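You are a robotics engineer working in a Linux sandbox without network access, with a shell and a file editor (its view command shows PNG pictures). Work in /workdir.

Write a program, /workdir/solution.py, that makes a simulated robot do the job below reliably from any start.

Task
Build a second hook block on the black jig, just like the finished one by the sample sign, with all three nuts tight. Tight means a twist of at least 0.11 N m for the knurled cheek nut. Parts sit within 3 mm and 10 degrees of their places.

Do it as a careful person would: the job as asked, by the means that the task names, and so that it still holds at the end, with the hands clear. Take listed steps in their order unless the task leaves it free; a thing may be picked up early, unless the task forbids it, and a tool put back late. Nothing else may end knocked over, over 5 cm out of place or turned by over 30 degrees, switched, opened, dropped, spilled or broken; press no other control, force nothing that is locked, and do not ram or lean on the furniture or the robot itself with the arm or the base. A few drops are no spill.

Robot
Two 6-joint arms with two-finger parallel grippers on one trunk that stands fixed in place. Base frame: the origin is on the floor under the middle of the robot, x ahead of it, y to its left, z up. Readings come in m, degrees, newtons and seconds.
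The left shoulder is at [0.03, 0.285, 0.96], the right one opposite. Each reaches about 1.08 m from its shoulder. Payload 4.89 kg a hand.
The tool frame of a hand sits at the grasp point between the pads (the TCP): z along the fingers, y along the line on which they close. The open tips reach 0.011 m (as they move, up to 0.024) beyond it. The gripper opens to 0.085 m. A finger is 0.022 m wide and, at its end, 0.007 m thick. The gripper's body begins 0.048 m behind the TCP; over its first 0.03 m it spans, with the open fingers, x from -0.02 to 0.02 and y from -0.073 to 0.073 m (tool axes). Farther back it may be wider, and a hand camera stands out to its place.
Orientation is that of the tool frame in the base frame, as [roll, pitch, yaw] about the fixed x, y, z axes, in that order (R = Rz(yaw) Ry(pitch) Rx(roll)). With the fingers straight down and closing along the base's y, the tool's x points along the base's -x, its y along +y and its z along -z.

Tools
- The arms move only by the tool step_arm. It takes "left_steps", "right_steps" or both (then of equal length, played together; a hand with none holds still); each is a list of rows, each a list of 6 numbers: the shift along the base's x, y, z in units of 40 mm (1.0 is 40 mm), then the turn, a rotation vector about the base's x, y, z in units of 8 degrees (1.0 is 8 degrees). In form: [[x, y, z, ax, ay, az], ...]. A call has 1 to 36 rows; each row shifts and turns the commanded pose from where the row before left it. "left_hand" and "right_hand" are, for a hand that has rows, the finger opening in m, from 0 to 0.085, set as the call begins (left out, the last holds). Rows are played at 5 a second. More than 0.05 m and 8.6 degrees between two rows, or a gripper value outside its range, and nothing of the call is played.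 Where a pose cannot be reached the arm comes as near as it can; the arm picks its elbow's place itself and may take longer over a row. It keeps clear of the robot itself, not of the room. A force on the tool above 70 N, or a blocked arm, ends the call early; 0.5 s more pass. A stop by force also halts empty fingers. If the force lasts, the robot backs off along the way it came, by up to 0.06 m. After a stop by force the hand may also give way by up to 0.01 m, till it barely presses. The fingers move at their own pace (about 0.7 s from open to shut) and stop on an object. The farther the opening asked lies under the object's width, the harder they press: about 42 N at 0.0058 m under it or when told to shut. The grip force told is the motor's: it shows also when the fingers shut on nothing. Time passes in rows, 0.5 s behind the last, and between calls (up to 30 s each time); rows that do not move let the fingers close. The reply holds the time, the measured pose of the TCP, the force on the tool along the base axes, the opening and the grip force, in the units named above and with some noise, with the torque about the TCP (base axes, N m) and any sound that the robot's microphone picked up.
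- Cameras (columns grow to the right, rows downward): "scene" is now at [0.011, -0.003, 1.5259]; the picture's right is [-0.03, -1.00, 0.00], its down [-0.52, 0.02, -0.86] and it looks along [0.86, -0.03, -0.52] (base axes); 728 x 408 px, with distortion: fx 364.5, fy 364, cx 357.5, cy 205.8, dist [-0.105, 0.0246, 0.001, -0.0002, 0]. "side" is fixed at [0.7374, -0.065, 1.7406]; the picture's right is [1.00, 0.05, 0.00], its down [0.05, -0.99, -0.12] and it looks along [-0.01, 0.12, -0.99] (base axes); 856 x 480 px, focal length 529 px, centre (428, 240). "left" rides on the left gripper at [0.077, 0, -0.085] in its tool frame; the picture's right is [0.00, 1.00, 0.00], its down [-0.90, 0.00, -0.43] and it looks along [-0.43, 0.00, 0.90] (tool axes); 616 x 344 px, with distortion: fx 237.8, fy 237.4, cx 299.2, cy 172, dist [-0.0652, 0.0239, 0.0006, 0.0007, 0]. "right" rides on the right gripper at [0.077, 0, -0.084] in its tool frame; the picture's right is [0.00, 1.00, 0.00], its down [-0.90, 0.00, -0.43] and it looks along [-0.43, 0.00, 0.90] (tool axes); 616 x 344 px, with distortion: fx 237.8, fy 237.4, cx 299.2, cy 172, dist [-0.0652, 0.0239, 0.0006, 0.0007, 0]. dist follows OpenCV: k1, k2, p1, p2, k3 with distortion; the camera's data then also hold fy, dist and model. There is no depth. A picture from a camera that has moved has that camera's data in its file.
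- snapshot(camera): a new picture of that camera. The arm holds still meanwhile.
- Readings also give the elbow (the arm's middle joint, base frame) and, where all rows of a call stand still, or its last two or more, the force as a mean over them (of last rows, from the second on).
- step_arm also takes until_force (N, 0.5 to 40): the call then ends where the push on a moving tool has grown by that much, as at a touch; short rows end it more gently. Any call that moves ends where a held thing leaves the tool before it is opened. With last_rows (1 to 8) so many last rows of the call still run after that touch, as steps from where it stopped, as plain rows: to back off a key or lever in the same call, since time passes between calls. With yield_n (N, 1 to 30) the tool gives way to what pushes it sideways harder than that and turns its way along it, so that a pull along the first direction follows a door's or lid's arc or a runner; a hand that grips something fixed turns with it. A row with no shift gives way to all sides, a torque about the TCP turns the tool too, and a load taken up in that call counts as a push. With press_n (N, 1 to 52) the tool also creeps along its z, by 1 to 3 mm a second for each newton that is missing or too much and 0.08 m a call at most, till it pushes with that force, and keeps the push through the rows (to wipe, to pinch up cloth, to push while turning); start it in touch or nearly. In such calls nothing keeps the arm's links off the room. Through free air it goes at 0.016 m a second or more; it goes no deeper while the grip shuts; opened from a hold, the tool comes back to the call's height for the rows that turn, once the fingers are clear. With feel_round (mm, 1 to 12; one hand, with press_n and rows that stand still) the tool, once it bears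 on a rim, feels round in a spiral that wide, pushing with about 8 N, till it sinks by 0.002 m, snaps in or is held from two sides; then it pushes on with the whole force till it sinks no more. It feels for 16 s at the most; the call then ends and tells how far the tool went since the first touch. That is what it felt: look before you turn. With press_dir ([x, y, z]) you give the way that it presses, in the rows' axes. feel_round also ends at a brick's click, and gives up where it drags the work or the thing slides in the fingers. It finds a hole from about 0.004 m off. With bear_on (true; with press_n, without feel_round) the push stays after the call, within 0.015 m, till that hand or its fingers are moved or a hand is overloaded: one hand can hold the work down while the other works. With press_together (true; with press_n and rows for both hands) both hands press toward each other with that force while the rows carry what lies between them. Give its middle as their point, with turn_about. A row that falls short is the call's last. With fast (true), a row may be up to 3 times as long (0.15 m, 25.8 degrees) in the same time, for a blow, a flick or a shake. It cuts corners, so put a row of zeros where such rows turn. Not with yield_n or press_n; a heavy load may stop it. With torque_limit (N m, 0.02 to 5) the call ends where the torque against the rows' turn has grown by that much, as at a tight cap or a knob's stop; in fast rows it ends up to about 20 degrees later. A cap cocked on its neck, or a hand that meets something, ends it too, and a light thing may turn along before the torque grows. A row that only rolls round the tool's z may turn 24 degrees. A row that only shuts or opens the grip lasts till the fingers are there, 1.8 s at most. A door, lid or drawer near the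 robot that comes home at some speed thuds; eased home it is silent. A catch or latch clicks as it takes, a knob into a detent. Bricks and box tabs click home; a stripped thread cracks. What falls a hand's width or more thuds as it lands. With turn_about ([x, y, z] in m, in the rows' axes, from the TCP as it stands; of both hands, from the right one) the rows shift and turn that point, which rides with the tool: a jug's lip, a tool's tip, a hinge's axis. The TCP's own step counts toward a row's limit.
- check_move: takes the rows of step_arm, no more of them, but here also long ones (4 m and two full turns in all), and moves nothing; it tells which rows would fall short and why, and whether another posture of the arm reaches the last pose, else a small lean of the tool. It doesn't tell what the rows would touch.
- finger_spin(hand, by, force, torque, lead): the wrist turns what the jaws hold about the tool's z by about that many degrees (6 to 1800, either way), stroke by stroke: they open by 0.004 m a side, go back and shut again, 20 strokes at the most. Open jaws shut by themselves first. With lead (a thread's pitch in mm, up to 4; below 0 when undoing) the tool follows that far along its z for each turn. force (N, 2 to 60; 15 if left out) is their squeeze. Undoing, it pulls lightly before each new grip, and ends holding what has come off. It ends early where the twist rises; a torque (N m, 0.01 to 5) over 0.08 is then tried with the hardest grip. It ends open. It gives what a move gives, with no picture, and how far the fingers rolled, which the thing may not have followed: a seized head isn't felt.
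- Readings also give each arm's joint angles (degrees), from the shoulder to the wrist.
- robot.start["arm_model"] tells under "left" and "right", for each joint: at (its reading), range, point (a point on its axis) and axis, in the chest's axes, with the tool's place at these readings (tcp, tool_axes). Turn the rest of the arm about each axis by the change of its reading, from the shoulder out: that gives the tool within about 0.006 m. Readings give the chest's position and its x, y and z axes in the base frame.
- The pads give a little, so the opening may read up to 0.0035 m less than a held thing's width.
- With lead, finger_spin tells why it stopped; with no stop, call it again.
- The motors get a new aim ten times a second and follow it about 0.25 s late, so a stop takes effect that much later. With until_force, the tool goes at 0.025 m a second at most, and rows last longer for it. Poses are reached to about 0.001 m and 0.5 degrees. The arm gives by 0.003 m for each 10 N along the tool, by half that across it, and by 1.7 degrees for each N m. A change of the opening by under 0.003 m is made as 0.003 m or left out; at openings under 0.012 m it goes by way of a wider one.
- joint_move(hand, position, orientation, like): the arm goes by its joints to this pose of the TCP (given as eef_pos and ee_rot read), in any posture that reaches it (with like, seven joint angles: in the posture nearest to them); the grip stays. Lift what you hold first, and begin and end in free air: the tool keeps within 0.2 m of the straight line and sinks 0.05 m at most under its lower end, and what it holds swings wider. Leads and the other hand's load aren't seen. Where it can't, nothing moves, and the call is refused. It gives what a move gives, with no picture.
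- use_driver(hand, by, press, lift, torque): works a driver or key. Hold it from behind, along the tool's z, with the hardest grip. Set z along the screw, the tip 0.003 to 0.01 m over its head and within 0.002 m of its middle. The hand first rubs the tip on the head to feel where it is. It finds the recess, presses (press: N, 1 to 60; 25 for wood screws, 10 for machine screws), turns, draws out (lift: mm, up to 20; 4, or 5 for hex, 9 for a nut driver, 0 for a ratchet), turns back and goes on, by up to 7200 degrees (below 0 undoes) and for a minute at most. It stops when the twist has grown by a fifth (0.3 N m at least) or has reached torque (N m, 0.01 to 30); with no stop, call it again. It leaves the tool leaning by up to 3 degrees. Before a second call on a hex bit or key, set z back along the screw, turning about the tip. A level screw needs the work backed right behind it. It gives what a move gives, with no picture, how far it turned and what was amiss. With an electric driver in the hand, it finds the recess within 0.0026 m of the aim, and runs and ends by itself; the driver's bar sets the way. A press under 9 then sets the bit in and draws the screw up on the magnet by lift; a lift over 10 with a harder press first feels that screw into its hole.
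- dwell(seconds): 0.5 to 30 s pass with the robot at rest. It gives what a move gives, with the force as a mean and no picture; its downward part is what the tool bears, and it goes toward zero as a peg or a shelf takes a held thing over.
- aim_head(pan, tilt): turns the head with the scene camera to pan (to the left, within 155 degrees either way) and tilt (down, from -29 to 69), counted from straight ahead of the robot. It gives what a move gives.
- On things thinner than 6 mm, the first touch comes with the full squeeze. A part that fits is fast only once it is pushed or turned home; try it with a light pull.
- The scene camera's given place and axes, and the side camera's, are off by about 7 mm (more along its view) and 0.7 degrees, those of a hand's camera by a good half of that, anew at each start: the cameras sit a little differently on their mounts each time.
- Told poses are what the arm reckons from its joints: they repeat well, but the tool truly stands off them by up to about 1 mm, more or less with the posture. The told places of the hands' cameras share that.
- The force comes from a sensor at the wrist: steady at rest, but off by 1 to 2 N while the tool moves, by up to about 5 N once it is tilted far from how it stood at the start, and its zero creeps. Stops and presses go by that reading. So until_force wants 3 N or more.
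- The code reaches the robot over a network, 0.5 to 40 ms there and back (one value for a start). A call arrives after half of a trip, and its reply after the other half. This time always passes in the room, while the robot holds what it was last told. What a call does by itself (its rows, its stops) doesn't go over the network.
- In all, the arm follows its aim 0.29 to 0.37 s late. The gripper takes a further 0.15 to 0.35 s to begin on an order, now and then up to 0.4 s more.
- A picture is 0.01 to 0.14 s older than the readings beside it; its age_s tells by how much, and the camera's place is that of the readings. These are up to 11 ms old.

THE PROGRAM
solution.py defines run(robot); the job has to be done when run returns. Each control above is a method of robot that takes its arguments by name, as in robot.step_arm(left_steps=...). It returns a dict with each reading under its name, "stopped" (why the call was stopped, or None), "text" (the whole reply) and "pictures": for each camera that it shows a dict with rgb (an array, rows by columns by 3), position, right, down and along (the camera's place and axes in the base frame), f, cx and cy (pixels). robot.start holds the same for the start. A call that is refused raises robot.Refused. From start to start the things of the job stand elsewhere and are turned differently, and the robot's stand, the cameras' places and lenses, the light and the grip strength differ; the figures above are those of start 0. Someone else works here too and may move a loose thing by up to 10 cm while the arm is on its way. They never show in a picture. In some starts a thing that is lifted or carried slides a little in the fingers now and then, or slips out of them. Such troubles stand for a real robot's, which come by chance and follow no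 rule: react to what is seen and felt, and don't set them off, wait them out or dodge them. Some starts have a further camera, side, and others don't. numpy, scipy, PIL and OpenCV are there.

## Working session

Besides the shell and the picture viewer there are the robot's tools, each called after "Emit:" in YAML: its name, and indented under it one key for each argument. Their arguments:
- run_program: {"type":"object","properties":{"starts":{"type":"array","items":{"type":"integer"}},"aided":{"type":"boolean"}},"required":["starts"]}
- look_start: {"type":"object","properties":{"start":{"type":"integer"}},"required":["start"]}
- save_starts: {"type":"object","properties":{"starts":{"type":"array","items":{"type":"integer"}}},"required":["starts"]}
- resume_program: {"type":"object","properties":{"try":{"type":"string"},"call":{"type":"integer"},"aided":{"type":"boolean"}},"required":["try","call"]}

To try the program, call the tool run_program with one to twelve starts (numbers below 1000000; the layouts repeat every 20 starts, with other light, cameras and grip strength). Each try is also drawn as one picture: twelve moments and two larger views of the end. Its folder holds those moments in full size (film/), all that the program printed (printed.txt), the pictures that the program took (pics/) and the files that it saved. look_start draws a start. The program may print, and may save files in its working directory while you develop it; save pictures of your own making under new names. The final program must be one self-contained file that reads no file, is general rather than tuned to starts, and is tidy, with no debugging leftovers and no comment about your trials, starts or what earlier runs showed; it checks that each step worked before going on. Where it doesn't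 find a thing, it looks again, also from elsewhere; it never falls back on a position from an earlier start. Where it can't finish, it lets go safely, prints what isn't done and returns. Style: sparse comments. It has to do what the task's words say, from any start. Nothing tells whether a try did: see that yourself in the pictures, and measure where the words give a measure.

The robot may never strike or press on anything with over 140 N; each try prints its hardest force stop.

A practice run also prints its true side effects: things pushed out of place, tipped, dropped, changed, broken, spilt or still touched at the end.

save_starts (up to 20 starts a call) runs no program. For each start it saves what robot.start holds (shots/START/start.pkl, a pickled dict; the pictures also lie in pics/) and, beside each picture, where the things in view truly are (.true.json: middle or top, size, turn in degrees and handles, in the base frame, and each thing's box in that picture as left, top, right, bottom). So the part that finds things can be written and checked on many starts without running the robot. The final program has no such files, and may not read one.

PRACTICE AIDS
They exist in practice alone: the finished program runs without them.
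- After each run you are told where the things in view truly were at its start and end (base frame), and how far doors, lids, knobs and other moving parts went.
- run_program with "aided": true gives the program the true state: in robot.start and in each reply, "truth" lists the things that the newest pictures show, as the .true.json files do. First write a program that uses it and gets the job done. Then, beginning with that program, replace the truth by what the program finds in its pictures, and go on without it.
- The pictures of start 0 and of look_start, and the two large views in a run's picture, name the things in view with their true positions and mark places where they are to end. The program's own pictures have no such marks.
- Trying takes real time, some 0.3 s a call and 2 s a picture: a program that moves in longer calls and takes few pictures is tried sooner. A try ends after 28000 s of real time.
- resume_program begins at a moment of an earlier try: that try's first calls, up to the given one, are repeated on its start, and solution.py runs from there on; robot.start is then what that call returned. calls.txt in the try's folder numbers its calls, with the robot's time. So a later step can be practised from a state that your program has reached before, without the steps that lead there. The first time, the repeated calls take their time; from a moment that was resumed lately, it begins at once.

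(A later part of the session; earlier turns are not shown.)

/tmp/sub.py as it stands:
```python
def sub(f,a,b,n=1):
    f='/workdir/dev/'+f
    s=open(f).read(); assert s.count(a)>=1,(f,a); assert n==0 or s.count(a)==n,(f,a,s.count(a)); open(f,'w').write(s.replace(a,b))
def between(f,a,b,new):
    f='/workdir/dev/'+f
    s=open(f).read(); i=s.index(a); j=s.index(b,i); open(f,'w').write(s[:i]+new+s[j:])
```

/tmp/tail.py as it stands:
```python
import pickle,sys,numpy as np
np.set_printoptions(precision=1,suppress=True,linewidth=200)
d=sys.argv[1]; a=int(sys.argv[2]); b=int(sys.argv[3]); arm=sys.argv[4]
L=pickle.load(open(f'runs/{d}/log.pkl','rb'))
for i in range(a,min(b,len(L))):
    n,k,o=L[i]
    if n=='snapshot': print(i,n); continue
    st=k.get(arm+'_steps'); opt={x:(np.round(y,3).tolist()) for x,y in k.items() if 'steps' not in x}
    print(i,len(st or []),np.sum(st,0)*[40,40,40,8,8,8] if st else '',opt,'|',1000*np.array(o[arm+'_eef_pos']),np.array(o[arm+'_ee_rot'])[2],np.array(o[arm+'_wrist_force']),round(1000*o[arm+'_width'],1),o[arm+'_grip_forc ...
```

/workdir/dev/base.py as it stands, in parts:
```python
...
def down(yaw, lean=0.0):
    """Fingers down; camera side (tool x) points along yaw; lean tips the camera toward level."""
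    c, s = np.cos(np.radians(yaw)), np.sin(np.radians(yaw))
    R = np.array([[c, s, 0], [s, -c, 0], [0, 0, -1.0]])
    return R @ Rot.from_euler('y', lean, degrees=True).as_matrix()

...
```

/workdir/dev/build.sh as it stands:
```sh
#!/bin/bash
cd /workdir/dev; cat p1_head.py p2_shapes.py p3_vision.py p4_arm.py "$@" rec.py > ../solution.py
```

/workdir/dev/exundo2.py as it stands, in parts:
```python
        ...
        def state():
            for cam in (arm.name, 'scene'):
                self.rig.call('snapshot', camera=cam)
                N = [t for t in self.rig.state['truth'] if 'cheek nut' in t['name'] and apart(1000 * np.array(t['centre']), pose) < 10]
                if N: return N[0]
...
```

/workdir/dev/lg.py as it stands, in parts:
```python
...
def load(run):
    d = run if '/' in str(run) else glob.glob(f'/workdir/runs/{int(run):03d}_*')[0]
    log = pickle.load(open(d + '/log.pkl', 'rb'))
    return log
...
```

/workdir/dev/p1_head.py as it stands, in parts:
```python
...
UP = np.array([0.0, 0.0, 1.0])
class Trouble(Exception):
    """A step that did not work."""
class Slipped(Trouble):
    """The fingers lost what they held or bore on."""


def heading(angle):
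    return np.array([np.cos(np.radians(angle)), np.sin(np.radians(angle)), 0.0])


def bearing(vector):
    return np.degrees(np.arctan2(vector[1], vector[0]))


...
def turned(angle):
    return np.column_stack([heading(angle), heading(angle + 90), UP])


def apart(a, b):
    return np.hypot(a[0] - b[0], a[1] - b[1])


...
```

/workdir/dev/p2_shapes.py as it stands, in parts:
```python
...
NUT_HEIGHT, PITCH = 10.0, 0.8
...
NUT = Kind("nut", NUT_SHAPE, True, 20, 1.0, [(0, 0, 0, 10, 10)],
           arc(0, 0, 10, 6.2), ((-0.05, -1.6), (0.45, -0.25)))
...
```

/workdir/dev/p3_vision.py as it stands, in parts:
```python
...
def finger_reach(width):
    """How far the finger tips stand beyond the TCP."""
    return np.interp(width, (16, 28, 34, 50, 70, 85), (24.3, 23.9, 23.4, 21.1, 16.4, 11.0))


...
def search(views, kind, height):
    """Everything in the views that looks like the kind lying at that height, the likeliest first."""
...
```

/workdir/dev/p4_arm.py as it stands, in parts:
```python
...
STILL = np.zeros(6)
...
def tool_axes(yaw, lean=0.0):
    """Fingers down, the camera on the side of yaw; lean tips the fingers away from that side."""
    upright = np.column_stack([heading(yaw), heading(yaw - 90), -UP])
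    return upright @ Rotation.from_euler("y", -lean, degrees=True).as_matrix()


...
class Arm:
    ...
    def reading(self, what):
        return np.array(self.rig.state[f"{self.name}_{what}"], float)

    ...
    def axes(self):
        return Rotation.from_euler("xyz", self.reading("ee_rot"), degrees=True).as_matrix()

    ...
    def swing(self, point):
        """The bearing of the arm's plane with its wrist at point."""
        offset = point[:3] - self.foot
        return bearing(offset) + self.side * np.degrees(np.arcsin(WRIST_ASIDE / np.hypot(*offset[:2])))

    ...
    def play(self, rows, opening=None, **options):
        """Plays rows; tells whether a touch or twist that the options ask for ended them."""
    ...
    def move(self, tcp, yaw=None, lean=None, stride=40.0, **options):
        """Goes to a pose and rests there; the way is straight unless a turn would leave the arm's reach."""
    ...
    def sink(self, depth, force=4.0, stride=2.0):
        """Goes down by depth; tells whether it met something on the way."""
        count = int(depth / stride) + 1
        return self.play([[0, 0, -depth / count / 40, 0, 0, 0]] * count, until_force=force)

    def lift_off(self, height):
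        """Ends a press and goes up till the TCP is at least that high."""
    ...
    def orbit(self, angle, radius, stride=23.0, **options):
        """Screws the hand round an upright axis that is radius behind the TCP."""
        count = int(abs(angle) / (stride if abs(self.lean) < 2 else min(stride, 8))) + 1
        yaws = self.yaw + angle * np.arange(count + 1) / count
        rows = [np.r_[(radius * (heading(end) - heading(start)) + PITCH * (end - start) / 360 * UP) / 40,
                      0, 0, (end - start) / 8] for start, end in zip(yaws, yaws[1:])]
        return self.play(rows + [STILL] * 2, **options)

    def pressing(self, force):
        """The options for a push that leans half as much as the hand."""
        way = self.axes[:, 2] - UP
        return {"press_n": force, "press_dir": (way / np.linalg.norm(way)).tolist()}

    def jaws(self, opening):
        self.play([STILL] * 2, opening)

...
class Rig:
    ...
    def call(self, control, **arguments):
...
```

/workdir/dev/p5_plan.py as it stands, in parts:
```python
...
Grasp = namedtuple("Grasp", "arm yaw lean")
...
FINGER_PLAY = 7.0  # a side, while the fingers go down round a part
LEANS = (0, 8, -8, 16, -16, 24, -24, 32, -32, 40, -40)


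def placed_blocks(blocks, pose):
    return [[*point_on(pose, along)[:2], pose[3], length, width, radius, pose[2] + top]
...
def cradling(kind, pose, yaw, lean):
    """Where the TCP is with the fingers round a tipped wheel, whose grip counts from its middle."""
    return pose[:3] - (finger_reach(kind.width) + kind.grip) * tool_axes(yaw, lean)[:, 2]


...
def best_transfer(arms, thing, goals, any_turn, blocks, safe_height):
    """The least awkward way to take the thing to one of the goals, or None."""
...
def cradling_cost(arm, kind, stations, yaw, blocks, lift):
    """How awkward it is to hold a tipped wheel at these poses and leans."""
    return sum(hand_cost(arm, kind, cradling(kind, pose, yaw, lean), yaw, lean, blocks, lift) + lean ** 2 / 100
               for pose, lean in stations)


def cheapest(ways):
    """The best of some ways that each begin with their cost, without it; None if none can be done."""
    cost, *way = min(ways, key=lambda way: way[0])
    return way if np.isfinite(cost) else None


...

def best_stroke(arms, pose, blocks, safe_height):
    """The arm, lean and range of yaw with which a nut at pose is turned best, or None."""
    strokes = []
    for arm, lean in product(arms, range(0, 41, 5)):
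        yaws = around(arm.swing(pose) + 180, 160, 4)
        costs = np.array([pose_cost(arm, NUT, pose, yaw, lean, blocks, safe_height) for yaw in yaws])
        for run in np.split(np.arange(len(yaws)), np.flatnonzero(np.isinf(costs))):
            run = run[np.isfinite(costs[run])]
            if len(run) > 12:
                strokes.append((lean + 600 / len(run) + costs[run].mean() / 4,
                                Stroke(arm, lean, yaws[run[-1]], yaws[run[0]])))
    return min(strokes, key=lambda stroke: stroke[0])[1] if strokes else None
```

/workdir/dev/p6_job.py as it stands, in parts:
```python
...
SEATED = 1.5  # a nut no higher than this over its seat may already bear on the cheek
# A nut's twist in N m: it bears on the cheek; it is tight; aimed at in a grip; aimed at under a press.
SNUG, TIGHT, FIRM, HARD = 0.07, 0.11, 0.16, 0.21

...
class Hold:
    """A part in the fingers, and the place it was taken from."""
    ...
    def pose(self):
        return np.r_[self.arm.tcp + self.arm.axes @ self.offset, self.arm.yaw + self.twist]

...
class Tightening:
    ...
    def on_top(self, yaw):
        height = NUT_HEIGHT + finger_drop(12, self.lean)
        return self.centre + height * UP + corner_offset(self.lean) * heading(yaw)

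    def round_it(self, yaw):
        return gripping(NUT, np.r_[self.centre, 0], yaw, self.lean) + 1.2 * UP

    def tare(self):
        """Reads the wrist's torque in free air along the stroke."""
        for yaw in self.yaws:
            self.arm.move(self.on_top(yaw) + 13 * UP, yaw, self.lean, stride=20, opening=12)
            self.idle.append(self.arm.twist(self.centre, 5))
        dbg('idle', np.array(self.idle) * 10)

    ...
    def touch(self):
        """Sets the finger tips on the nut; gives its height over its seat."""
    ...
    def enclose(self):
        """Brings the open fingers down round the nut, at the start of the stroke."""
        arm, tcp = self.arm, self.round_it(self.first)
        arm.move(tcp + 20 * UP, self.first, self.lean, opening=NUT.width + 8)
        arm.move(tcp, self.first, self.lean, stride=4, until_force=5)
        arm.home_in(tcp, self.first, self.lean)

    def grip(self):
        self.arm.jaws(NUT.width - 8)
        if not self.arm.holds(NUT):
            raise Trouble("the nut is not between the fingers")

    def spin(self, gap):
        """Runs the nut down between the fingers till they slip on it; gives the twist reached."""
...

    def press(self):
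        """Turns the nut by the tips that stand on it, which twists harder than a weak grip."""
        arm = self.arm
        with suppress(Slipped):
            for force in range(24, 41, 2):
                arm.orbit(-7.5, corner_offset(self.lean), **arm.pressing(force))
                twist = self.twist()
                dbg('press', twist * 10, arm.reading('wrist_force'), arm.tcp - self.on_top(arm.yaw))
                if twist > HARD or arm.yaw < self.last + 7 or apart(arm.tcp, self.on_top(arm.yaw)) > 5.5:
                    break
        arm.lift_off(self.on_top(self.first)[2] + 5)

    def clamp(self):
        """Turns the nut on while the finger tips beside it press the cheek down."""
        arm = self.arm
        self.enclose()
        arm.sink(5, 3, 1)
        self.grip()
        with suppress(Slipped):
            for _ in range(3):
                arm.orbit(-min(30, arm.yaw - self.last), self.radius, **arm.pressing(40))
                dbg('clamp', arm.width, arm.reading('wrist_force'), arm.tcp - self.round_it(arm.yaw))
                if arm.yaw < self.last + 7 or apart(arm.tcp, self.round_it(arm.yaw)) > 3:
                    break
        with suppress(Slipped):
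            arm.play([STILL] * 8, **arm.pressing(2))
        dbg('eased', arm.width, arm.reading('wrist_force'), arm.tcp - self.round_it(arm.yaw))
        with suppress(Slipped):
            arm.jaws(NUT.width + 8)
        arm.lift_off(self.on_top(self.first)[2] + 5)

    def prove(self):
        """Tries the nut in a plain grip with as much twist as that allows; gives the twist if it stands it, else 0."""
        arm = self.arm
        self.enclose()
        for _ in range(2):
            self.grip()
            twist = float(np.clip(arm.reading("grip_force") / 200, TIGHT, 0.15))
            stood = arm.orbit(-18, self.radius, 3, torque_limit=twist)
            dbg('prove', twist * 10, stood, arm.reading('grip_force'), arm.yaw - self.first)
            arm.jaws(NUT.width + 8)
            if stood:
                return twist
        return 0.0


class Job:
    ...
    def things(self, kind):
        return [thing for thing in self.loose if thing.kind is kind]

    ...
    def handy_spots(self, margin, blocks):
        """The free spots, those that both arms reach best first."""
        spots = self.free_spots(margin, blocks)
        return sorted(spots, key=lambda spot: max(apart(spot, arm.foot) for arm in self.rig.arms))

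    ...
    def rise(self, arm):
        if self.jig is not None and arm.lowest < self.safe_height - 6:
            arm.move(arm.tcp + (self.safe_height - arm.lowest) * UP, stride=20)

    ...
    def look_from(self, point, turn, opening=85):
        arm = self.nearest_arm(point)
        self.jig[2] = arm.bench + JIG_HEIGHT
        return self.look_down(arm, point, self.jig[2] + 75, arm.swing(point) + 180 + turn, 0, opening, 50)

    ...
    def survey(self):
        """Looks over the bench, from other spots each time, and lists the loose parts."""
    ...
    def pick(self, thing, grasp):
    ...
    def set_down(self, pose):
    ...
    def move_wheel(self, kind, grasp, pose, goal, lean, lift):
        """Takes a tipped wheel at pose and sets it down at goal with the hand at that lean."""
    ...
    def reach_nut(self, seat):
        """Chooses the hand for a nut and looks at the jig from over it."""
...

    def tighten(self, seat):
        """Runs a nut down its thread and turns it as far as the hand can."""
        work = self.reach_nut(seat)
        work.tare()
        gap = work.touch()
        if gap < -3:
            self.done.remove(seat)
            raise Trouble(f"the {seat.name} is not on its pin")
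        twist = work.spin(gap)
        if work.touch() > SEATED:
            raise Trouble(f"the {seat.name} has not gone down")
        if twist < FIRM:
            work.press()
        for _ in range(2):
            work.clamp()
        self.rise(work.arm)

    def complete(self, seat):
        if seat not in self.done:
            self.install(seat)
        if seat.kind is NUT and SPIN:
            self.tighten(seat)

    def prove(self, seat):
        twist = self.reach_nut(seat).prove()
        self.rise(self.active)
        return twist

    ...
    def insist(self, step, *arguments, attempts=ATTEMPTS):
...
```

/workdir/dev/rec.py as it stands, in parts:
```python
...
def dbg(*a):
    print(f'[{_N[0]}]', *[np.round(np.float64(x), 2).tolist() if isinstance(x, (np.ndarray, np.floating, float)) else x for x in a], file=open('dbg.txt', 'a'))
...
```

View /workdir/runs/045_start101/film.png

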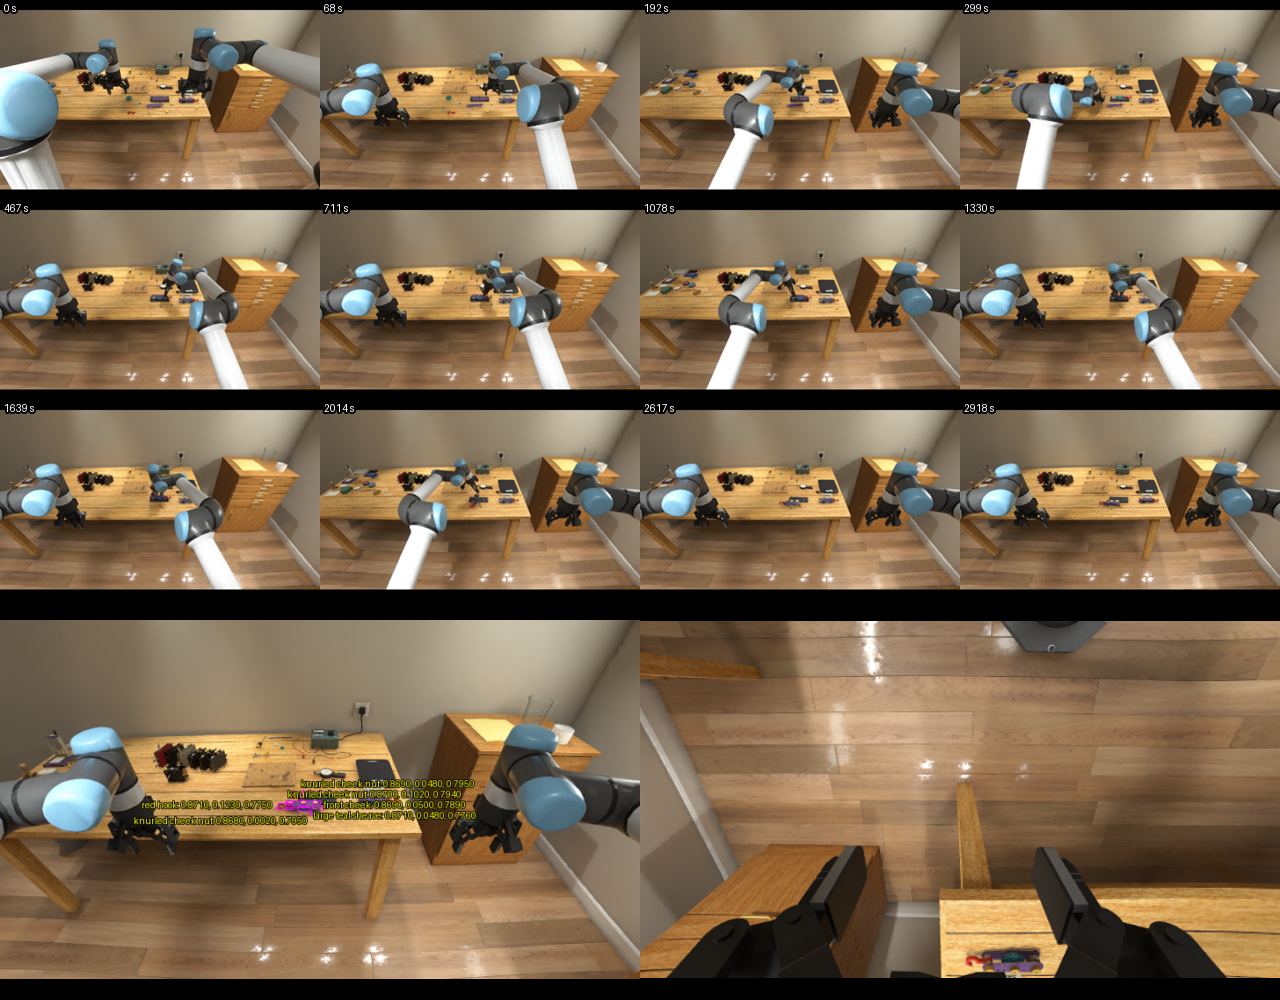

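```bash
cd /workdir; grep -n "" runs/045_start101/dbg.txt | awk -F'[][]' '$2>=895 && $2<=1010' | grep -v "spin\|idle" | cut -c1-150 | head -50; python3 /tmp/tail.py 045_start101 912 930 right | cut -c1-210
```

```text
420:[907] X midd S0.18>130/02
421:[913] nut top 0.15 [-0.74, 0.22, -8.85] [-0.3, 0.3, 1.2]
422:[913] X midd g0.1
423:[918] clamp 19.5 [-9.7, -10.7, 37.6] [0.44, 0.36, -2.93]
424:[919] clamp 19.5 [-9.4, -11.7, 37.1] [1.54, -0.24, -3.13]
425:[920] clamp 19.5 [-1.8, -14.8, 37.6] [3.44, -1.34, -3.03]
426:[921] eased 19.5 [5.8, -7.5, 4.2] [-0.46, 1.56, -2.43]
427:[925] X midd C>202/02
428:[927] !!! TROUBLE something is in the hand's way [928.8, -9.5, 836.6] 28.4
429:[931] jig 0.42 [926.52, -8.32, 775.82, 268.64] 0.73
430:[931] === stroke middle nut right 20 253.5 157.5
431:[933] jig 0.57 [925.98, -8.44, 775.82, 269.01] 0.7
432:[933] X midd NEW r20
434:[953] nut top -0.06 [-0.29, -0.5, -9.05] [-0.2, -0.1, 0.5]
435:[953] X midd g-0.1
441:[971] X midd S0.18>203/02
442:[975] nut top -0.15 [-0.89, -0.1, -9.15] [0.5, 0.0, 1.0]
443:[975] X midd g-0.1
444:[980] clamp 20.1 [-9.7, -8.5, 37.0] [1.69, 1.14, -2.93]
445:[981] clamp 19.1 [2.1, -9.0, 40.7] [5.59, 0.34, -2.93]
446:[982] eased 18.5 [5.4, -2.4, 5.9] [-0.31, 1.24, 0.67]
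447:[986] X midd C>229/02
448:[991] clamp 19.5 [-5.7, -5.6, 37.8] [1.99, 2.24, -3.03]
449:[992] clamp 19.1 [3.6, -5.3, 39.7] [5.99, 1.84, -2.93]
450:[993] eased 9.9 [1.1, -0.1, 0.3] [-1.51, 2.94, 5.17]
451:[996] X midd C>241/02
452:[996] === stroke hook end nut right 15 262.35 142.35
453:[998] jig 0.56 [926.37, -8.27, 775.82, 268.84] 0.7
454:[998] X hook NEW r15
912 3 [-1.  0.  0.  0.  0.  0.] {} | [929.1  -7.2 847.4] -106.5 [ 0.  -0.3  0.1] 11.6 0.1 
913 15 [  0.   0. -14.   0.   0.   0.] {'until_force': 4} | [929.2  -7.4 838.9] -106.5 [-0.3  0.3  1.2] 11.6 0.0 stopped in row 14 (right hand): the force on the tool changed by as much as was asked; the comman
914 3 [ 0.2 -2.2 11.9 -0.  -0.  -0.2] {'right_hand': 0.028} | [929.9  -9.5 850.4] -107.1 [0.3 0.1 0. ] 27.7 0.1 
915 8 [ -0.5  -0.1 -19.6  -0.   -0.    0.4] {'until_force': 5} | [929.1  -9.4 830.7] -106.6 [-0.3 -0.7  0. ] 27.7 0.2 
916 6 [ 0.  0. -5.  0.  0.  0.] {'until_force': 3} | [929.   -9.5 827.8] -106.6 [-0.1 -0.2  0.3] 27.7 0.0 stopped in row 5 (right hand): the force on the tool changed by as much as was asked; the commanded pose
917 2 [0. 0. 0. 0. 0. 0.] {'right_hand': 0.012} | [929.   -9.3 828.7] -106.6 [-0.1  0.8  2.6] 20.1 38.4 
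918 6 [  0.    0.   -0.1   0.    0.  -30. ] {'press_n': 40, 'press_dir': [0.049, 0.167, -0.985]} | [929.8  -9.2 827.9] -136.4 [ -9.7 -10.7  37.6] 19.5 38.7 
919 6 [  0.    0.   -0.1   0.    0.  -30. ] {'press_n': 40, 'press_dir': [0.128, 0.117, -0.985]} | [930.9  -9.8 827.7] -166.4 [ -9.4 -11.7  37.1] 19.5 38.2 
920 6 [  0.    0.   -0.1   0.    0.  -30. ] {'press_n': 40, 'press_dir': [0.173, 0.039, -0.984]} | [932.8 -10.9 827.8] 163.5 [ -1.8 -14.8  37.6] 19.5 38.7 
921 8 [0. 0. 0. 0. 0. 0.] {'press_n': 2, 'press_dir': [0.174, -0.052, -0.983]} | [928.9  -8.  828.4] 163.3 [ 5.8 -7.5  4.2] 19.5 39.0 
922 2 [0. 0. 0. 0. 0. 0.] {'right_hand': 0.028} | [929.   -8.2 828.4] 163.3 [0.  0.  1.1] 28.4 0.0 
923 4 [ 0.  0. 16.  0.  0.  0.] {} | [926.7  -4.2 842.8] 163.3 [0.  0.5 0.4] 28.4 0.1 
924 4 [ 0.  0. 16.  0.  0.  0.] {} | [926.8  -4.3 858.9] 163.3 [0.2 0.  0.3] 28.4 0.0 
925 snapshot
926 14 [ 2.6 -5.3 -8.1  0.1 -0.2 90. ] {'right_hand': 0.028} | [928.5  -8.8 850.6] -106.5 [-0.3  0.7  0.3] 28.4 0.1 
927 8 [  0.9  -0.8 -19.8  -0.1   0.   -0.2] {'until_force': 5} | [928.8  -9.5 836.6] -106.5 [-0.2  0.4  0.3] 28.4 0.1 stopped in row 6 (right hand): the force on the tool changed by as much as was asked; the co
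928 snapshot
929 3 [ 0.   0.  11.8  0.  -0.   0. ] {} | [928.8  -9.6 848.6] -106.5 [ 0.3 -0.3 -0.3] 28.4 0.0 
```

```bash
cd /workdir; cat > /tmp/tr.py <<'E'
import pickle,sys
L=pickle.load(open(f'runs/{sys.argv[1]}/log.pkl','rb')); last=None
for i in range(int(sys.argv[2]),int(sys.argv[3])):
    n,k,o=L[i]
    if n=='snapshot' and o.get('truth'):
        N=[{x:t[x] for x in t if x not in('name','size','box','boxes','handles','id')} for t in o['truth'] if sys.argv[4] in t['name']]
        s=str(sorted(N,key=lambda t:t['centre']))
        if N and s!=last: print(i,s[:420])
        last=s
E
python3 /tmp/tr.py 045_start206 195 260 'cheek nut' | tail -12; awk -F'[][]' '$2>=196 && $2<=275' runs/045_start206/dbg.txt | grep -v "spin\|idle"| cut -c1-170
```

```text
196 [{'centre': [0.459, -0.146, 0.765], 'yaw': 5.0, 'tilt': 0, 'foot_top_z': [0.76, 0.77]}, {'centre': [0.531, -0.16, 0.765], 'yaw': -141.0, 'tilt': 0, 'foot_top_z': [0.76, 0.77]}, {'centre': [0.628, -0.1, 0.765], 'yaw': -114.0, 'tilt': 0, 'foot_top_z': [0.76, 0.77]}]
203 [{'centre': [0.459, -0.146, 0.765], 'yaw': 5.0, 'tilt': 1, 'foot_top_z': [0.76, 0.77]}, {'centre': [0.531, -0.16, 0.765], 'yaw': -141.0, 'tilt': 0, 'foot_top_z': [0.76, 0.77]}, {'centre': [0.628, -0.1, 0.765], 'yaw': -114.0, 'tilt': 0, 'foot_top_z': [0.76, 0.77]}]
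235 [{'centre': [0.476, -0.139, 0.765], 'yaw': 69.0, 'tilt': 180, 'foot_top_z': [0.76, 0.77]}, {'centre': [0.531, -0.16, 0.765], 'yaw': -141.0, 'tilt': 0, 'foot_top_z': [0.76, 0.77]}, {'centre': [0.628, -0.1, 0.765], 'yaw': -114.0, 'tilt': 0, 'foot_top_z': [0.76, 0.77]}]
238 [{'centre': [0.531, -0.16, 0.765], 'yaw': -141.0, 'tilt': 0, 'foot_top_z': [0.76, 0.77]}, {'centre': [0.628, -0.1, 0.765], 'yaw': -114.0, 'tilt': 0, 'foot_top_z': [0.76, 0.77]}, {'centre': [0.753, -0.108, 0.827], 'yaw': 69.0, 'tilt': 179, 'foot_top_z': [0.821, 0.832]}]
244 [{'centre': [0.531, -0.16, 0.765], 'yaw': -141.0, 'tilt': 0, 'foot_top_z': [0.76, 0.77]}, {'centre': [0.628, -0.1, 0.765], 'yaw': -114.0, 'tilt': 0, 'foot_top_z': [0.76, 0.77]}, {'centre': [0.681, -0.14, 0.807], 'yaw': 69.0, 'tilt': 180, 'foot_top_z': [0.802, 0.813]}]
[196] found nut 0.96 [458.42, -146.31, 759.79, 0.0] 0.93 eye [8.46, -1.79, -167.48]
[199] close [-0.93, 0.0, 0.0] 0.6
[200] touch 759.76 759.79
[203] gripped 19.5 25.9 top [-0.28, 0.58, 25.31] held [-1.25, 0.28, 25.31] 0.0 0.76
[205] !!! TROUBLE a part slipped from the fingers [519.0, -138.6, 846.4] 10.9
[208] jig 0.54 [717.09, -103.41, 775.79, 225.39] 0.69
[225] seen nut [530.49, -160.66, 759.79, 0.0] 0.93
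[225] seen nut [474.75, -139.56, 759.79, 0.0] 0.9
[225] seen nut [627.68, -101.44, 759.79, 0.0] 0.86
[225] === plan hook end nut 10.61 right (np.float64(195.0), 0) 0.0
[228] found nut 0.95 [474.95, -139.57, 759.79, 0.0] 0.97 eye [8.32, -2.92, -167.02]
[231] close [-0.87, -0.05, 0.0] 0.57
[232] touch 759.76 759.79
[235] gripped 19.5 25.7 top [0.13, -0.18, 25.21] held [-0.69, 0.13, 25.21] 0.0 0.66
[238] held 19.5 [0.08, -0.22, 0.01] 0.0 0.64
[238] jig 0.57 [717.03, -103.65, 775.79, 225.43] 0.86
[240] over 0 0 [0.21, -0.12, -12.9] 0.1
[241] sunk 0.5 [0.15, 0.11, -0.5] [-1.1, 0.8, 0.0]
[244] seated? hook end nut 0 [0.35, 0.31, 0.0, 0.0] 0.57 True
[244] === stroke hook end nut right 0 352.88 32.88
[246] jig 0.62 [716.88, -103.47, 775.79, 225.63] 0.78
[246] X hook NEW r0
[264] nut top 0.31 [-0.71, -0.26, -8.69] [-0.7, 1.0, 0.0]
[265] X hook T0.31>0/03
```

```bash
cd /workdir; cat > /tmp/cl.py <<'E'
import re,glob,json,numpy as np
np.set_printoptions(precision=1,suppress=True,linewidth=200)
for d in sorted(glob.glob('runs/045*')):
    rows={}; k=0; eas=[]
    for l in open(d+'/dbg.txt'):
        if m:=re.search(r'=== stroke (\w+).* nut (\w+) (\d+)',l): arm=m[2]; lean=int(m[3])
        elif m:=re.search(r'\] jig \S+ (\[.*\])',l): jig=np.array(json.loads(m[1]))
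        elif m:=re.search(r'\] clamp (\S+) (\[.*?\]) (\[.*?\])',l):
            f=np.array(json.loads(m[2])); dr=np.array(json.loads(m[3])); foot=np.array([60,420 if arm=='left' else -420])
            r=jig[:2]-foot; D=np.linalg.norm(r); r/=D; t=np.array([-r[1],r[0]])*(1 if arm=='left' else -1)
            rows.setdefault((arm[0],lean,int(round(D,-1))//20*20,k),[]).append([f[:2]@r,f[:2]@t,dr[:2]@r,dr[:2]@t]); k+=1
        elif m:=re.search(r'\] eased (\S+) (\[.*?\]) (\[.*?\])',l): k=0; eas.append(json.loads(m[3])[2])
    print(d[-8:],'eased z max',max(eas), 'median',np.median(eas))
    for key in sorted({k[:3] for k in rows}): print('   ',key,*[np.mean(rows[key+(k,)],0) for k in range(3) if key+(k,) in rows])
E
python3 /tmp/cl.py; grep -n "def finger_reach" -A4 dev/p3_vision.py; awk -F'[][]' '$2>=1020 && $2<=1075' runs/045_start101/dbg.txt | grep -v "spin\|idle" | cut -c1-120
```

```text
start101 eased z max 5.17 median -2.36
    ('l', 20, 960) [-11.5  -5.5   1.9   0.7] [-2.3 -7.9  4.3 -1.1]
    ('r', 15, 960) [-14.8  -0.3   0.3  -1.5] [-9.   2.2  2.1 -0.6] [-7.4  7.6  3.   2.1]
    ('r', 20, 960) [-11.1   3.9   1.8  -0.5] [-4.8  7.3  4.2  1.3] [-7.9 12.6  2.5  2.7]
start111 eased z max -1.87 median -2.37
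    ('l', 0, 740) [-8.2 -2.2  0.6 -0.4] [-6.1 -6.8  1.1 -2.4] [-10.   -7.3   0.   -2.7]
start121 eased z max -0.95 median -2.33
    ('l', 15, 960) [-3.9 -2.2  3.   0.6]
    ('l', 20, 960) [-4.6 -3.4  2.9  1.6]
    ('r', 15, 960) [-9.7  3.2  1.2 -0.7] [-6.6  6.4  2.5  0.3] [-11.1   9.9   1.4   1.8]
    ('r', 20, 960) [-9.4  4.3  2.8 -0.5] [-3.5  6.6  4.4  0.9]
start204 eased z max -1.89 median -2.19
    ('l', 0, 780) [-6.9 -3.5  1.1 -0.7] [-6.8 -5.7  1.3 -1.4] [-8.1 -5.8  0.9 -1.3]
    ('r', 0, 700) [-10.   -1.9   0.1  -0.5] [-8.1 -3.8  0.4 -0.8] [-5.2 -4.6  1.3 -0.9]
    ('r', 0, 720) [-11.8   0.2   0.    0.1] [-12.4   0.1   0.3  -0.2] [-8.2 -3.6  1.3 -1.1]
start206 eased z max -1.35 median -2.05
    ('l', 0, 840) [-2.4 -5.9  2.5 -2.1]
    ('r', 0, 720) [-8.9 -0.3  1.   0.7] [-9.6 -0.2  0.8  0.8] [-10.   -1.5   0.8   0.1]
start207 eased z max -1.97 median -2.57
    ('l', 0, 720) [-11.3  -1.7  -0.   -0.5] [-9.2 -4.6  0.4 -1.6] [-11.1  -6.6  -0.2  -2.7]
start213 eased z max -1.27 median -1.82
    ('l', 0, 840) [-5.7 -4.4  1.  -1.6] [ -6.6 -10.4   0.8  -4.3] [-15.6 -10.8  -1.8  -4.2]
start217 eased z max -1.74 median -2.34
    ('l', 0, 700) [-7.5 -1.7  0.5 -0.3] [-6.4 -5.8  1.1 -2.1] [-9.4 -6.8  0.  -2.4]
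start236 eased z max -1.6 median -2.0
    ('l', 0, 840) [-2.  -1.8  1.8 -1. ] [-1.1 -8.5  2.3 -4.4]
    ('r', 0, 780) [-10.3   0.    0.1   0.3] [-10.3   1.3   0.3   0.7] [-10.2  -0.7   0.3   0.1]
start262 eased z max -1.69 median -2.16
    ('l', 0, 840) [-5.5 -3.3  1.1 -1.1] [-4.3 -9.2  1.2 -4. ] [-11.6  -6.5  -0.7  -2. ]
    ('r', 0, 780) [-8.7  0.8  0.2  0.8] [-10.8   2.8  -0.6   1.5] [-13.8  -0.2  -1.3   0.3]
7:def finger_reach(width):
8-    """How far the finger tips stand beyond the TCP."""
9-    return np.interp(width, (16, 28, 34, 50, 70, 85), (24.3, 23.9, 23.4, 21.1, 16.4, 11.0))
10-
11-
[1038] X hook S0.16>262/02
[1041] nut top 0.08 [0.01, 0.06, -8.89] [-0.1, 0.7, 1.3]
[1041] X hook g0.1
[1046] clamp 19.5 [-10.3, -5.2, 38.5] [0.38, 0.86, -3.06]
[1047] clamp 19.5 [-1.4, -4.1, 38.5] [2.58, 1.26, -3.16]
[1048] clamp 20.1 [-0.6, -8.1, 39.8] [3.58, -0.94, -3.16]
[1049] eased 20.1 [6.0, -3.6, 2.6] [-0.32, -0.14, -2.36]
[1053] X hook C>296/01
[1058] clamp 20.1 [-15.2, -4.2, 38.8] [-1.02, 2.56, -3.16]
[1059] clamp 20.1 [-7.2, -4.6, 39.1] [1.48, 2.06, -3.26]
[1060] clamp 18.5 [5.0, -8.6, 41.7] [5.78, -1.04, -3.06]
[1061] eased 17.5 [4.4, -6.5, 3.5] [-0.62, -0.34, -0.16]
[1064] X hook C>-44/67
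[1064] === stroke wide end nut left 15 208.46 104.46
[1067] jig 0.45 [921.46, -7.15, 776.02, 266.3] 0.45
[1067] X wide NEW l15
```

```bash
cd /workdir/dev; cat > /tmp/e3.py <<'E'
import sys; sys.path.insert(0,'/tmp')
from sub import *
between('p4_arm.py','    def pressing(self, force):','    def jaws(','')
sub('p4_arm.py','"""The fingers lost what they held or bore on."""' if 0 else '    def jaws(','    def jaws(')
sub('p5_plan.py','''    """Where the TCP is with the fingers round a tipped wheel, whose grip counts from its middle."""
    return pose[:3] - (finger_reach(kind.width) + kind.grip) * tool_axes(yaw, lean)[:, 2]''','''    """Where the TCP is with the fingers round a wheel whose handle and grip count from its middle, in tool axes."""
    return pose[:3] - tool_axes(yaw, lean) @ (kind.handle, 0, finger_reach(kind.width) + kind.grip)''')
sub('p5_plan.py','def best_stroke(','''def best_turnover(arms, spots, blocks, lift):
    """The arm, yaw and spot with which a nut is turned over best, or None."""
    return cheapest((cradling_cost(arm, CORNERED_NUT, [(spot[:3] + 7 * UP, lean) for lean in TURNOVER], yaw,
                                   blocks, lift), arm, yaw, spot)
                    for arm, yaw, spot in product(arms, range(0, 360, 15), spots))


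def best_stroke(''')
sub('p5_plan.py','''LEANS = (0, 8, -8, 16, -16, 24, -24, 32, -32, 40, -40)
''','''LEANS = (0, 8, -8, 16, -16, 24, -24, 32, -32, 40, -40)
# A flat nut, taken by the fingers' low corners at the first lean, comes to stand on its rim at the second.
CORNERED_NUT, TURNOVER = NUT._replace(handle=-7, grip=-2), (-44, 32)
''')
sub('p6_job.py','''# A nut's twist in N m: it bears on the cheek; it is tight; aimed at in a grip; aimed at under a press.
SNUG, TIGHT, FIRM, HARD = 0.07, 0.11, 0.16, 0.21''','''CAUGHT = 2.5  # a nut that its thread has caught begins higher than this
SNUG, TIGHT, FIRM = 0.07, 0.11, 0.16  # a nut's twist in N m: it bears on the cheek; it is tight; it is aimed at''')
between('p6_job.py','    def press(self):','    def prove(self):','''    def clamp(self):
        """Turns the nut on a little while the finger tips beside it press the cheek down."""
        arm = self.arm
        way = -UP - 0.2 * heading(bearing(self.centre - arm.foot))  # a pressing hand gives outward
        way = (way / np.linalg.norm(way)).tolist()
        self.enclose()
        arm.sink(5, 3, 1)
        self.grip()
        with suppress(Slipped):
            arm.orbit(-35, self.radius, press_n=40, press_dir=way)
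            dbg('clamp', arm.width, arm.reading('wrist_force'), arm.tcp - self.round_it(arm.yaw))
            arm.play([STILL] * 5, press_n=15, press_dir=way)
        dbg('eased', arm.width, arm.reading('wrist_force'), arm.tcp - self.round_it(arm.yaw))
        with suppress(Slipped):
            arm.jaws(NUT.width + 8)
        arm.lift_off(self.on_top(self.first)[2] + 3)

''')
sub('p6_job.py','/ 200, TIGHT, 0.15))','/ 200, TIGHT, 0.13))')
between('p6_job.py','    def tighten(self, seat):','    def complete(','''    def turn_over(self, arm, yaw, spot):
        """Stands the nut at spot on its rim, and with a new grip lays it on its other face."""
        self.known.append(spot[:2])
        flat = np.r_[spot[:2], arm.bench + NUT_HEIGHT / 2]
        upright = np.r_[spot[:2], arm.bench + NUT.width / 2]
        self.move_wheel(CORNERED_NUT, Grasp(arm, yaw, TURNOVER[0]), flat, upright, TURNOVER[1], 20)
        upright += 2.5 * heading(yaw)
        self.move_wheel(NUT._replace(grip=-4), Grasp(arm, yaw, -25), upright, upright, 25, 10)

    def take_off(self, seat, work):
        """Lifts a nut that lies upside down, and so misses the thread, off its pin and turns it over."""
        arm, blocks = work.arm, self.blocks()
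        way = best_turnover(self.rig.arms, self.handy_spots(40, blocks)[:8], blocks, self.safe_height - self.bench)
        if not way:
            raise Trouble("there is no room to turn a nut over")
        spot = np.r_[way[2][:3], arm.swing(way[2]) + 180]
        work.enclose()
        work.grip()
        self.done.remove(seat)
        self.hold = Hold(arm, NUT, np.r_[work.centre, arm.yaw], work.lean)
        self.hold.origin, self.offered = spot, None
        arm.move(arm.tcp + 16 * UP, stride=4)
        self.set_down(spot)
        self.turn_over(*way)

    def tighten(self, seat):
        """Runs a nut down its thread and turns it as far as the hand can."""
        work = self.reach_nut(seat)
        work.tare()
        gap = work.touch()
        if gap < -3:
            self.done.remove(seat)
            raise Trouble(f"the {seat.name} is not on its pin")
        if gap < CAUGHT and seat.name not in self.twists:
            self.take_off(seat, work)
            raise Trouble(f"the {seat.name} did not catch the thread")
        self.twists[seat.name] = 0.0
        twist = work.spin(gap)
        if work.touch() > SEATED:
            raise Trouble(f"the {seat.name} has not gone down")
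        for _ in range(4 if twist < FIRM else 0):
            work.clamp()
        self.rise(work.arm)

''')
E
python3 /tmp/e3.py; grep -n "offered\|corner_offset" p?_*.py
cat > exflip.py <<'E'
SPIN = True
def _tilts(self, spot):
    self.look_from(spot, 0)
    return [(np.round(1000 * np.array(t['centre']) - spot[:3]).tolist(), t['tilt']) for t in self.rig.state['truth'] if 'cheek nut' in t['name'] and apart(1000 * np.array(t['centre']), spot) < 45]
_mw = Job.move_wheel
def _mw2(self, kind, grasp, pose, goal, lean, lift):
    _mw(self, kind, grasp, pose, goal, lean, lift)
    self.rig.call('snapshot', camera=grasp.arm.name)
    dbg('X wheel', [(np.round((1000 * np.array(t['centre']) - goal[:3]) @ turned(grasp.yaw)).tolist(), t['tilt']) for t in self.rig.state['truth'] if 'cheek nut' in t['name'] and apart(1000 * np.array(t['centre']), goal) < 45])
Job.move_wheel = _mw2
def _flip(self):
    if self.stale: self.survey()
    thing = min(self.things(NUT), key=lambda t: apart(t.pose, self.jig)); blocks = self.blocks(thing)
    way = best_turnover(self.rig.arms, self.handy_spots(40, blocks)[:8], blocks, self.safe_height - self.bench)
    dbg('X way', way[0].name, way[1], way[2])
    plan = best_transfer(self.rig.arms, thing, [way[2]], True, blocks, self.safe_height)
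    self.pick(thing, plan.grasp); self.set_down(plan.goal)
    self.turn_over(*way); self.stale = True
    dbg('X flipped', _tilts(self, way[2]))
E
cat > exflip1.py <<'E'
def _build(self):
    self.insist(self.prepare)
    for arm in self.rig.arms: self.insist(self.feel_bench, arm)
    for _ in range(2): self.insist(_flip, self, attempts=2)
Job.build = _build
E
./build.sh p5_plan.py p6_job.py exflip.py exflip1.py; cd ..; python3 -c "import solution"
```

```text
p4_arm.py:25:def corner_offset(lean):
p6_job.py:59:        return self.centre + height * UP + corner_offset(self.lean) * heading(yaw)
p6_job.py:156:        self.jig = self.site = self.sample = self.rest = self.active = self.hold = self.offered = None
p6_job.py:644:        height, self.offered = PIN_TIP + 0.5 - seat.height, seat
p6_job.py:670:            if seat is self.offered and len(self.things(kind)) < self.wanted(kind) and self.is_seated(seat):
p6_job.py:769:        self.hold.origin, self.offered = spot, None
```

Emit:
run_program:
  starts: [121,206,217]
  aided: true

```text
start 121: the program ran to its end; ended at 330 s after 158 calls; force stops 0; side effects: none; picture: runs/046_start121/film.png
truly, at the start (base frame, m): small cream sheave middle [0.802, 0.266, 0.772], turned 156.0 degrees; large teal sheave middle [0.942, 0.249, 0.772], turned -145.0 degrees; hook spacer middle [0.764, 0.067, 0.764], turned 101.0 degrees; red hook middle [0.768, 0.201, 0.764], turned 91.0 degrees; hook spacer middle [0.882, 0.147, 0.764], turned -32.0 degrees; front cheek middle [0.848, 0.024, 0.77], turned -82.0 degrees; knurled cheek nut middle [0.778, -0.071, 0.765], turned -93.0 degrees; knurled cheek nut middle [0.864, -0.112, 0.765], turned 128.0 degrees; knurled cheek nut middle [0.816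, -0.309, 0.765], turned -43.0 degrees; finished hook block middle [0.905, -0.259, 0.779], turned -90.0 degrees
truly, at the end (base frame, m): small cream sheave middle [0.802, 0.266, 0.772], turned 156.0 degrees; large teal sheave middle [0.942, 0.249, 0.772], turned -145.0 degrees; hook spacer middle [0.764, 0.067, 0.764], turned 101.0 degrees; red hook middle [0.768, 0.201, 0.764], turned 91.0 degrees; hook spacer middle [0.882, 0.147, 0.764], turned -32.0 degrees; front cheek middle [0.848, 0.024, 0.77], turned -82.0 degrees; knurled cheek nut middle [0.786, -0.079, 0.765], turned 154.0 degrees; knurled cheek nut middle [0.785, 0.129, 0.765], turned 158.0 degrees; knurled cheek nut middle [0.816, -0.309, 0.765], turned -43.0 degrees
truly, parts that move: zero button slides from 0 (shut) to 3 (open) mm: -0 at the start, -0 to -0 on the way, -0 at the end; tachometer spindle turns from 0 (shut) to 360 (open) degrees: -0 at the start, -0 to -0 on the way, -0 at the end; tachometer pointer turns from 0 (shut) to 270 (open) degrees: 0 at the start, 0 to 0 on the way, 0 at the end; kitchen scale tare button slides from 0 (shut) to 2 (open) mm: -0 at the start, -0 to -0 on the way, -0 at the end
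The hook block is built: 
cpu 56.3

start 206: the program ran to its end; ended at 328 s after 160 calls; force stops 0; side effects: none; picture: runs/046_start206/film.png
truly, at the start (base frame, m): small cream sheave middle [0.877, 0.018, 0.772], turned -78.0 degrees; large teal sheave middle [0.9, 0.103, 0.772], turned -102.0 degrees; hook spacer middle [0.633, -0.228, 0.764], turned -106.0 degrees; red hook middle [0.775, 0.104, 0.764], turned 60.0 degrees; hook spacer middle [0.853, 0.149, 0.764], turned 142.0 degrees; front cheek middle [0.66, 0.017, 0.77], turned -124.0 degrees; knurled cheek nut middle [0.628, -0.1, 0.765], turned -114.0 degrees; knurled cheek nut middle [0.531, -0.16, 0.765], turned -141.0 degrees; knurled cheek nut middle [0.459, -0.146, 0.765], turned 5.0 degrees; kitchen scale tare button middle [0.562, -0.406, 0.779], slid to -0.0 (shut 0.0, open 0.002); finished hook block middle [0.528, -0.257, 0.779], turned -135.0 degrees; sample sign middle [0.58, -0.304, 0.773], turned -135.0 degrees; kitchen scale middle [0.661, -0.428, 0.769], turned -135.0 degrees; broken mainspring middle [0.674, -0.289, 0.764], turned -135.0 degrees; cheek rest middle [0.658, 0.014, 0.764], turned -124.0 degrees; zero button middle [0.782, -0.279, 0.783], slid to -0.0 (shut 0.0, open 0.003)
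truly, at the end (base frame, m): small cream sheave middle [0.877, 0.018, 0.772], turned -78.0 degrees; large teal sheave middle [0.9, 0.103, 0.772], turned -102.0 degrees; hook spacer middle [0.633, -0.228, 0.764], turned -106.0 degrees; red hook middle [0.775, 0.104, 0.764], turned 60.0 degrees; hook spacer middle [0.853, 0.149, 0.764], turned 142.0 degrees; front cheek middle [0.66, 0.017, 0.77], turned -124.0 degrees; knurled cheek nut middle [0.573, -0.098, 0.765], turned -122.0 degrees; knurled cheek nut middle [0.531, -0.16, 0.765], turned -141.0 degrees; knurled cheek nut middle [0.459, -0.146, 0.765], turned 5.0 degrees; kitchen scale tare button middle [0.562, -0.406, 0.779], slid to -0.0 (shut 0.0, open 0.002); finished hook block middle [0.528, -0.257, 0.779], turned -135.0 degrees; sample sign middle [0.58, -0.304, 0.773], turned -135.0 degrees; kitchen scale middle [0.661, -0.428, 0.769], turned -135.0 degrees; broken mainspring middle [0.674, -0.289, 0.764], turned -135.0 degrees; zero button middle [0.782, -0.279, 0.783], slid to -0.0 (shut 0.0, open 0.003)
truly, parts that move: kitchen scale tare button slides from 0 (shut) to 2 (open) mm: -0 at the start, -0 to -0 on the way, -0 at the end; zero button slides from 0 (shut) to 3 (open) mm: -0 at the start, -0 to -0 on the way, -0 at the end; tachometer spindle turns from 0 (shut) to 360 (open) degrees: -0 at the start, -0 to -0 on the way, -0 at the end; tachometer pointer turns from 0 (shut) to 270 (open) degrees: 0 at the start, 0 to 0 on the way, 0 at the end
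The hook block is built: 
cpu 56.5

start 217: the program ran to its end; ended at 326 s after 162 calls; force stops 0; side effects: none; picture: runs/046_start217/film.png
truly, at the start (base frame, m): small cream sheave middle [0.569, 0.021, 0.772], turned -21.0 degrees; large teal sheave middle [0.895, 0.315, 0.772], turned 110.0 degrees; hook spacer middle [0.713, 0.33, 0.764], turned 163.0 degrees; red hook middle [0.743, 0.216, 0.764], turned -98.0 degrees; hook spacer middle [0.765, 0.151, 0.764], turned -122.0 degrees; front cheek middle [0.6, 0.19, 0.77], turned -129.0 degrees; knurled cheek nut middle [0.53, 0.101, 0.765], turned -154.0 degrees; knurled cheek nut middle [0.504, 0.061, 0.765], turned -141.0 degrees; knurled cheek nut middle [0.428, 0.029, 0.765], turned -82.0 degrees; kitchen scale tare button middle [0.526, -0.229, 0.779], slid to -0.0 (shut 0.0, open 0.002); sample sign middle [0.544, -0.127, 0.773], turned -135.0 degrees; finished hook block middle [0.492, -0.081, 0.779], turned -135.0 degrees; broken mainspring middle [0.639, -0.113, 0.764], turned -135.0 degrees; kitchen scale middle [0.626, -0.251, 0.769], turned -135.0 degrees; zero button middle [0.746, -0.103, 0.783], slid to -0.0 (shut 0.0, open 0.003); hand tachometer middle [0.763, -0.092, 0.772], turned 33.0 degrees
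truly, at the end (base frame, m): small cream sheave middle [0.569, 0.021, 0.772], turned -21.0 degrees; large teal sheave middle [0.895, 0.315, 0.772], turned 110.0 degrees; hook spacer middle [0.713, 0.33, 0.764], turned 163.0 degrees; red hook middle [0.743, 0.216, 0.764], turned -98.0 degrees; hook spacer middle [0.765, 0.151, 0.764], turned -122.0 degrees; front cheek middle [0.6, 0.19, 0.77], turned -129.0 degrees; knurled cheek nut middle [0.681, 0.251, 0.765], turned -146.0 degrees; knurled cheek nut middle [0.504, 0.061, 0.765], turned -141.0 degrees; knurled cheek nut middle [0.428, 0.029, 0.765], turned -82.0 degrees; kitchen scale tare button middle [0.526, -0.229, 0.779], slid to -0.0 (shut 0.0, open 0.002); kitchen scale middle [0.626, -0.251, 0.769], turned -135.0 degrees; cheek rest middle [0.597, 0.187, 0.764], turned -129.0 degrees; sample sign middle [0.544, -0.127, 0.773], turned -135.0 degrees; finished hook block middle [0.492, -0.081, 0.779], turned -135.0 degrees; broken mainspring middle [0.639, -0.113, 0.764], turned -135.0 degrees
truly, parts that move: kitchen scale tare button slides from 0 (shut) to 2 (open) mm: -0 at the start, -0 to -0 on the way, -0 at the end; zero button slides from 0 (shut) to 3 (open) mm: -0 at the start, -0 to -0 on the way, -0 at the end; tachometer spindle turns from 0 (shut) to 360 (open) degrees: -0 at the start, -0 to -0 on the way, -0 at the end; tachometer pointer turns from 0 (shut) to 270 (open) degrees: 0 at the start, 0 to 0 on the way, 0 at the end; smooth black clockwork motor winding square turns from 0 (shut) to -360 (open) degrees: 0 at the start, 0 to 0 on the way, 0 at the end
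The hook block is built: 
cpu 57.4
```

```bash
cd /workdir; for d in runs/046*; do echo $d; grep "\] X\|TROUBLE\|cradled\|leaned\|Error" $d/dbg.txt | cut -c1-150; done
```

```text
runs/046_start121
[50] X way left 240 [789.71, 134.15, 760.12, 0.0]
[71] cradled 19.5 0.51 [-0.69, -0.42, 0.42]
[76] leaned 19.5 -0.63
[80] X wheel [([2.0, -5.0, -1.0], 90)]
[85] cradled 19.5 1.33 [-0.02, -0.47, 0.05]
[89] leaned 19.5 0.44
[93] X wheel [([4.0, -2.0, -6.0], 180)]
[95] X flipped [([-5.0, -5.0, 5.0], 180)]
[112] X way right 120 [789.69, -85.85, 760.87, 0.0]
[133] cradled 19.5 -0.56 [0.43, 0.12, -0.62]
[138] leaned 19.5 -0.58
[142] X wheel [([3.0, 0.0, -0.0], 90)]
[147] cradled 19.5 0.2 [0.1, 0.37, -1.09]
[151] leaned 19.5 1.4
[155] X wheel [([5.0, -0.0, -5.0], 180)]
[157] X flipped [([-4.0, 7.0, 4.0], 180)]
runs/046_start206
[50] X way right 195 [581.79, -97.12, 759.91, 0.0]
[74] cradled 19.9 0.58 [-0.3, -0.26, 0.48]
[79] leaned 19.9 -0.56
[83] X wheel [([1.0, -3.0, 0.0], 90)]
[88] cradled 19.5 1.7 [-0.51, 0.46, 0.41]
[92] leaned 19.5 0.9
[96] X wheel [([6.0, 1.0, -5.0], 180)]
[98] X flipped [([-8.0, -3.0, 5.0], 180)]
[115] X way right 195 [581.79, -97.12, 759.91, 0.0]
[136] cradled 19.5 -0.68 [-0.3, 0.04, -0.82]
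[141] leaned 19.5 -0.67
[145] X wheel [([2.0, -3.0, 0.0], 90)]
[149] cradled 19.9 0.81 [-0.31, 0.06, -0.49]
[153] leaned 19.9 1.11
[157] X wheel [([6.0, -1.0, -5.0], 0)]
[159] X flipped [([-9.0, -1.0, 5.0], 0)]
runs/046_start217
[50] X way left 180 [687.61, 250.75, 760.63, 0.0]
[72] cradled 20.0 -0.58 [0.32, -0.35, -0.67]
[77] leaned 20.0 -0.61
[81] X wheel [([3.0, -5.0, -0.0], 90)]
[88] cradled 19.6 1.36 [0.16, -0.45, 0.07]
[92] leaned 19.6 2.16
[96] X wheel [([7.0, 1.0, -5.0], 180)]
[98] X flipped [([-10.0, -1.0, 4.0], 180)]
[115] X way left 180 [687.61, 250.75, 760.36, 0.0]
[137] cradled 19.6 0.43 [0.02, 0.05, 0.33]
[142] leaned 19.6 -0.42
[146] X wheel [([2.0, 1.0, -0.0], 90)]
[151] cradled 19.6 1.76 [-0.44, -0.05, 0.47]
[155] leaned 19.6 1.26
[159] X wheel [([4.0, -0.0, -5.0], 0)]
[161] X flipped [([-7.0, 0.0, 5.0], 0)]
```

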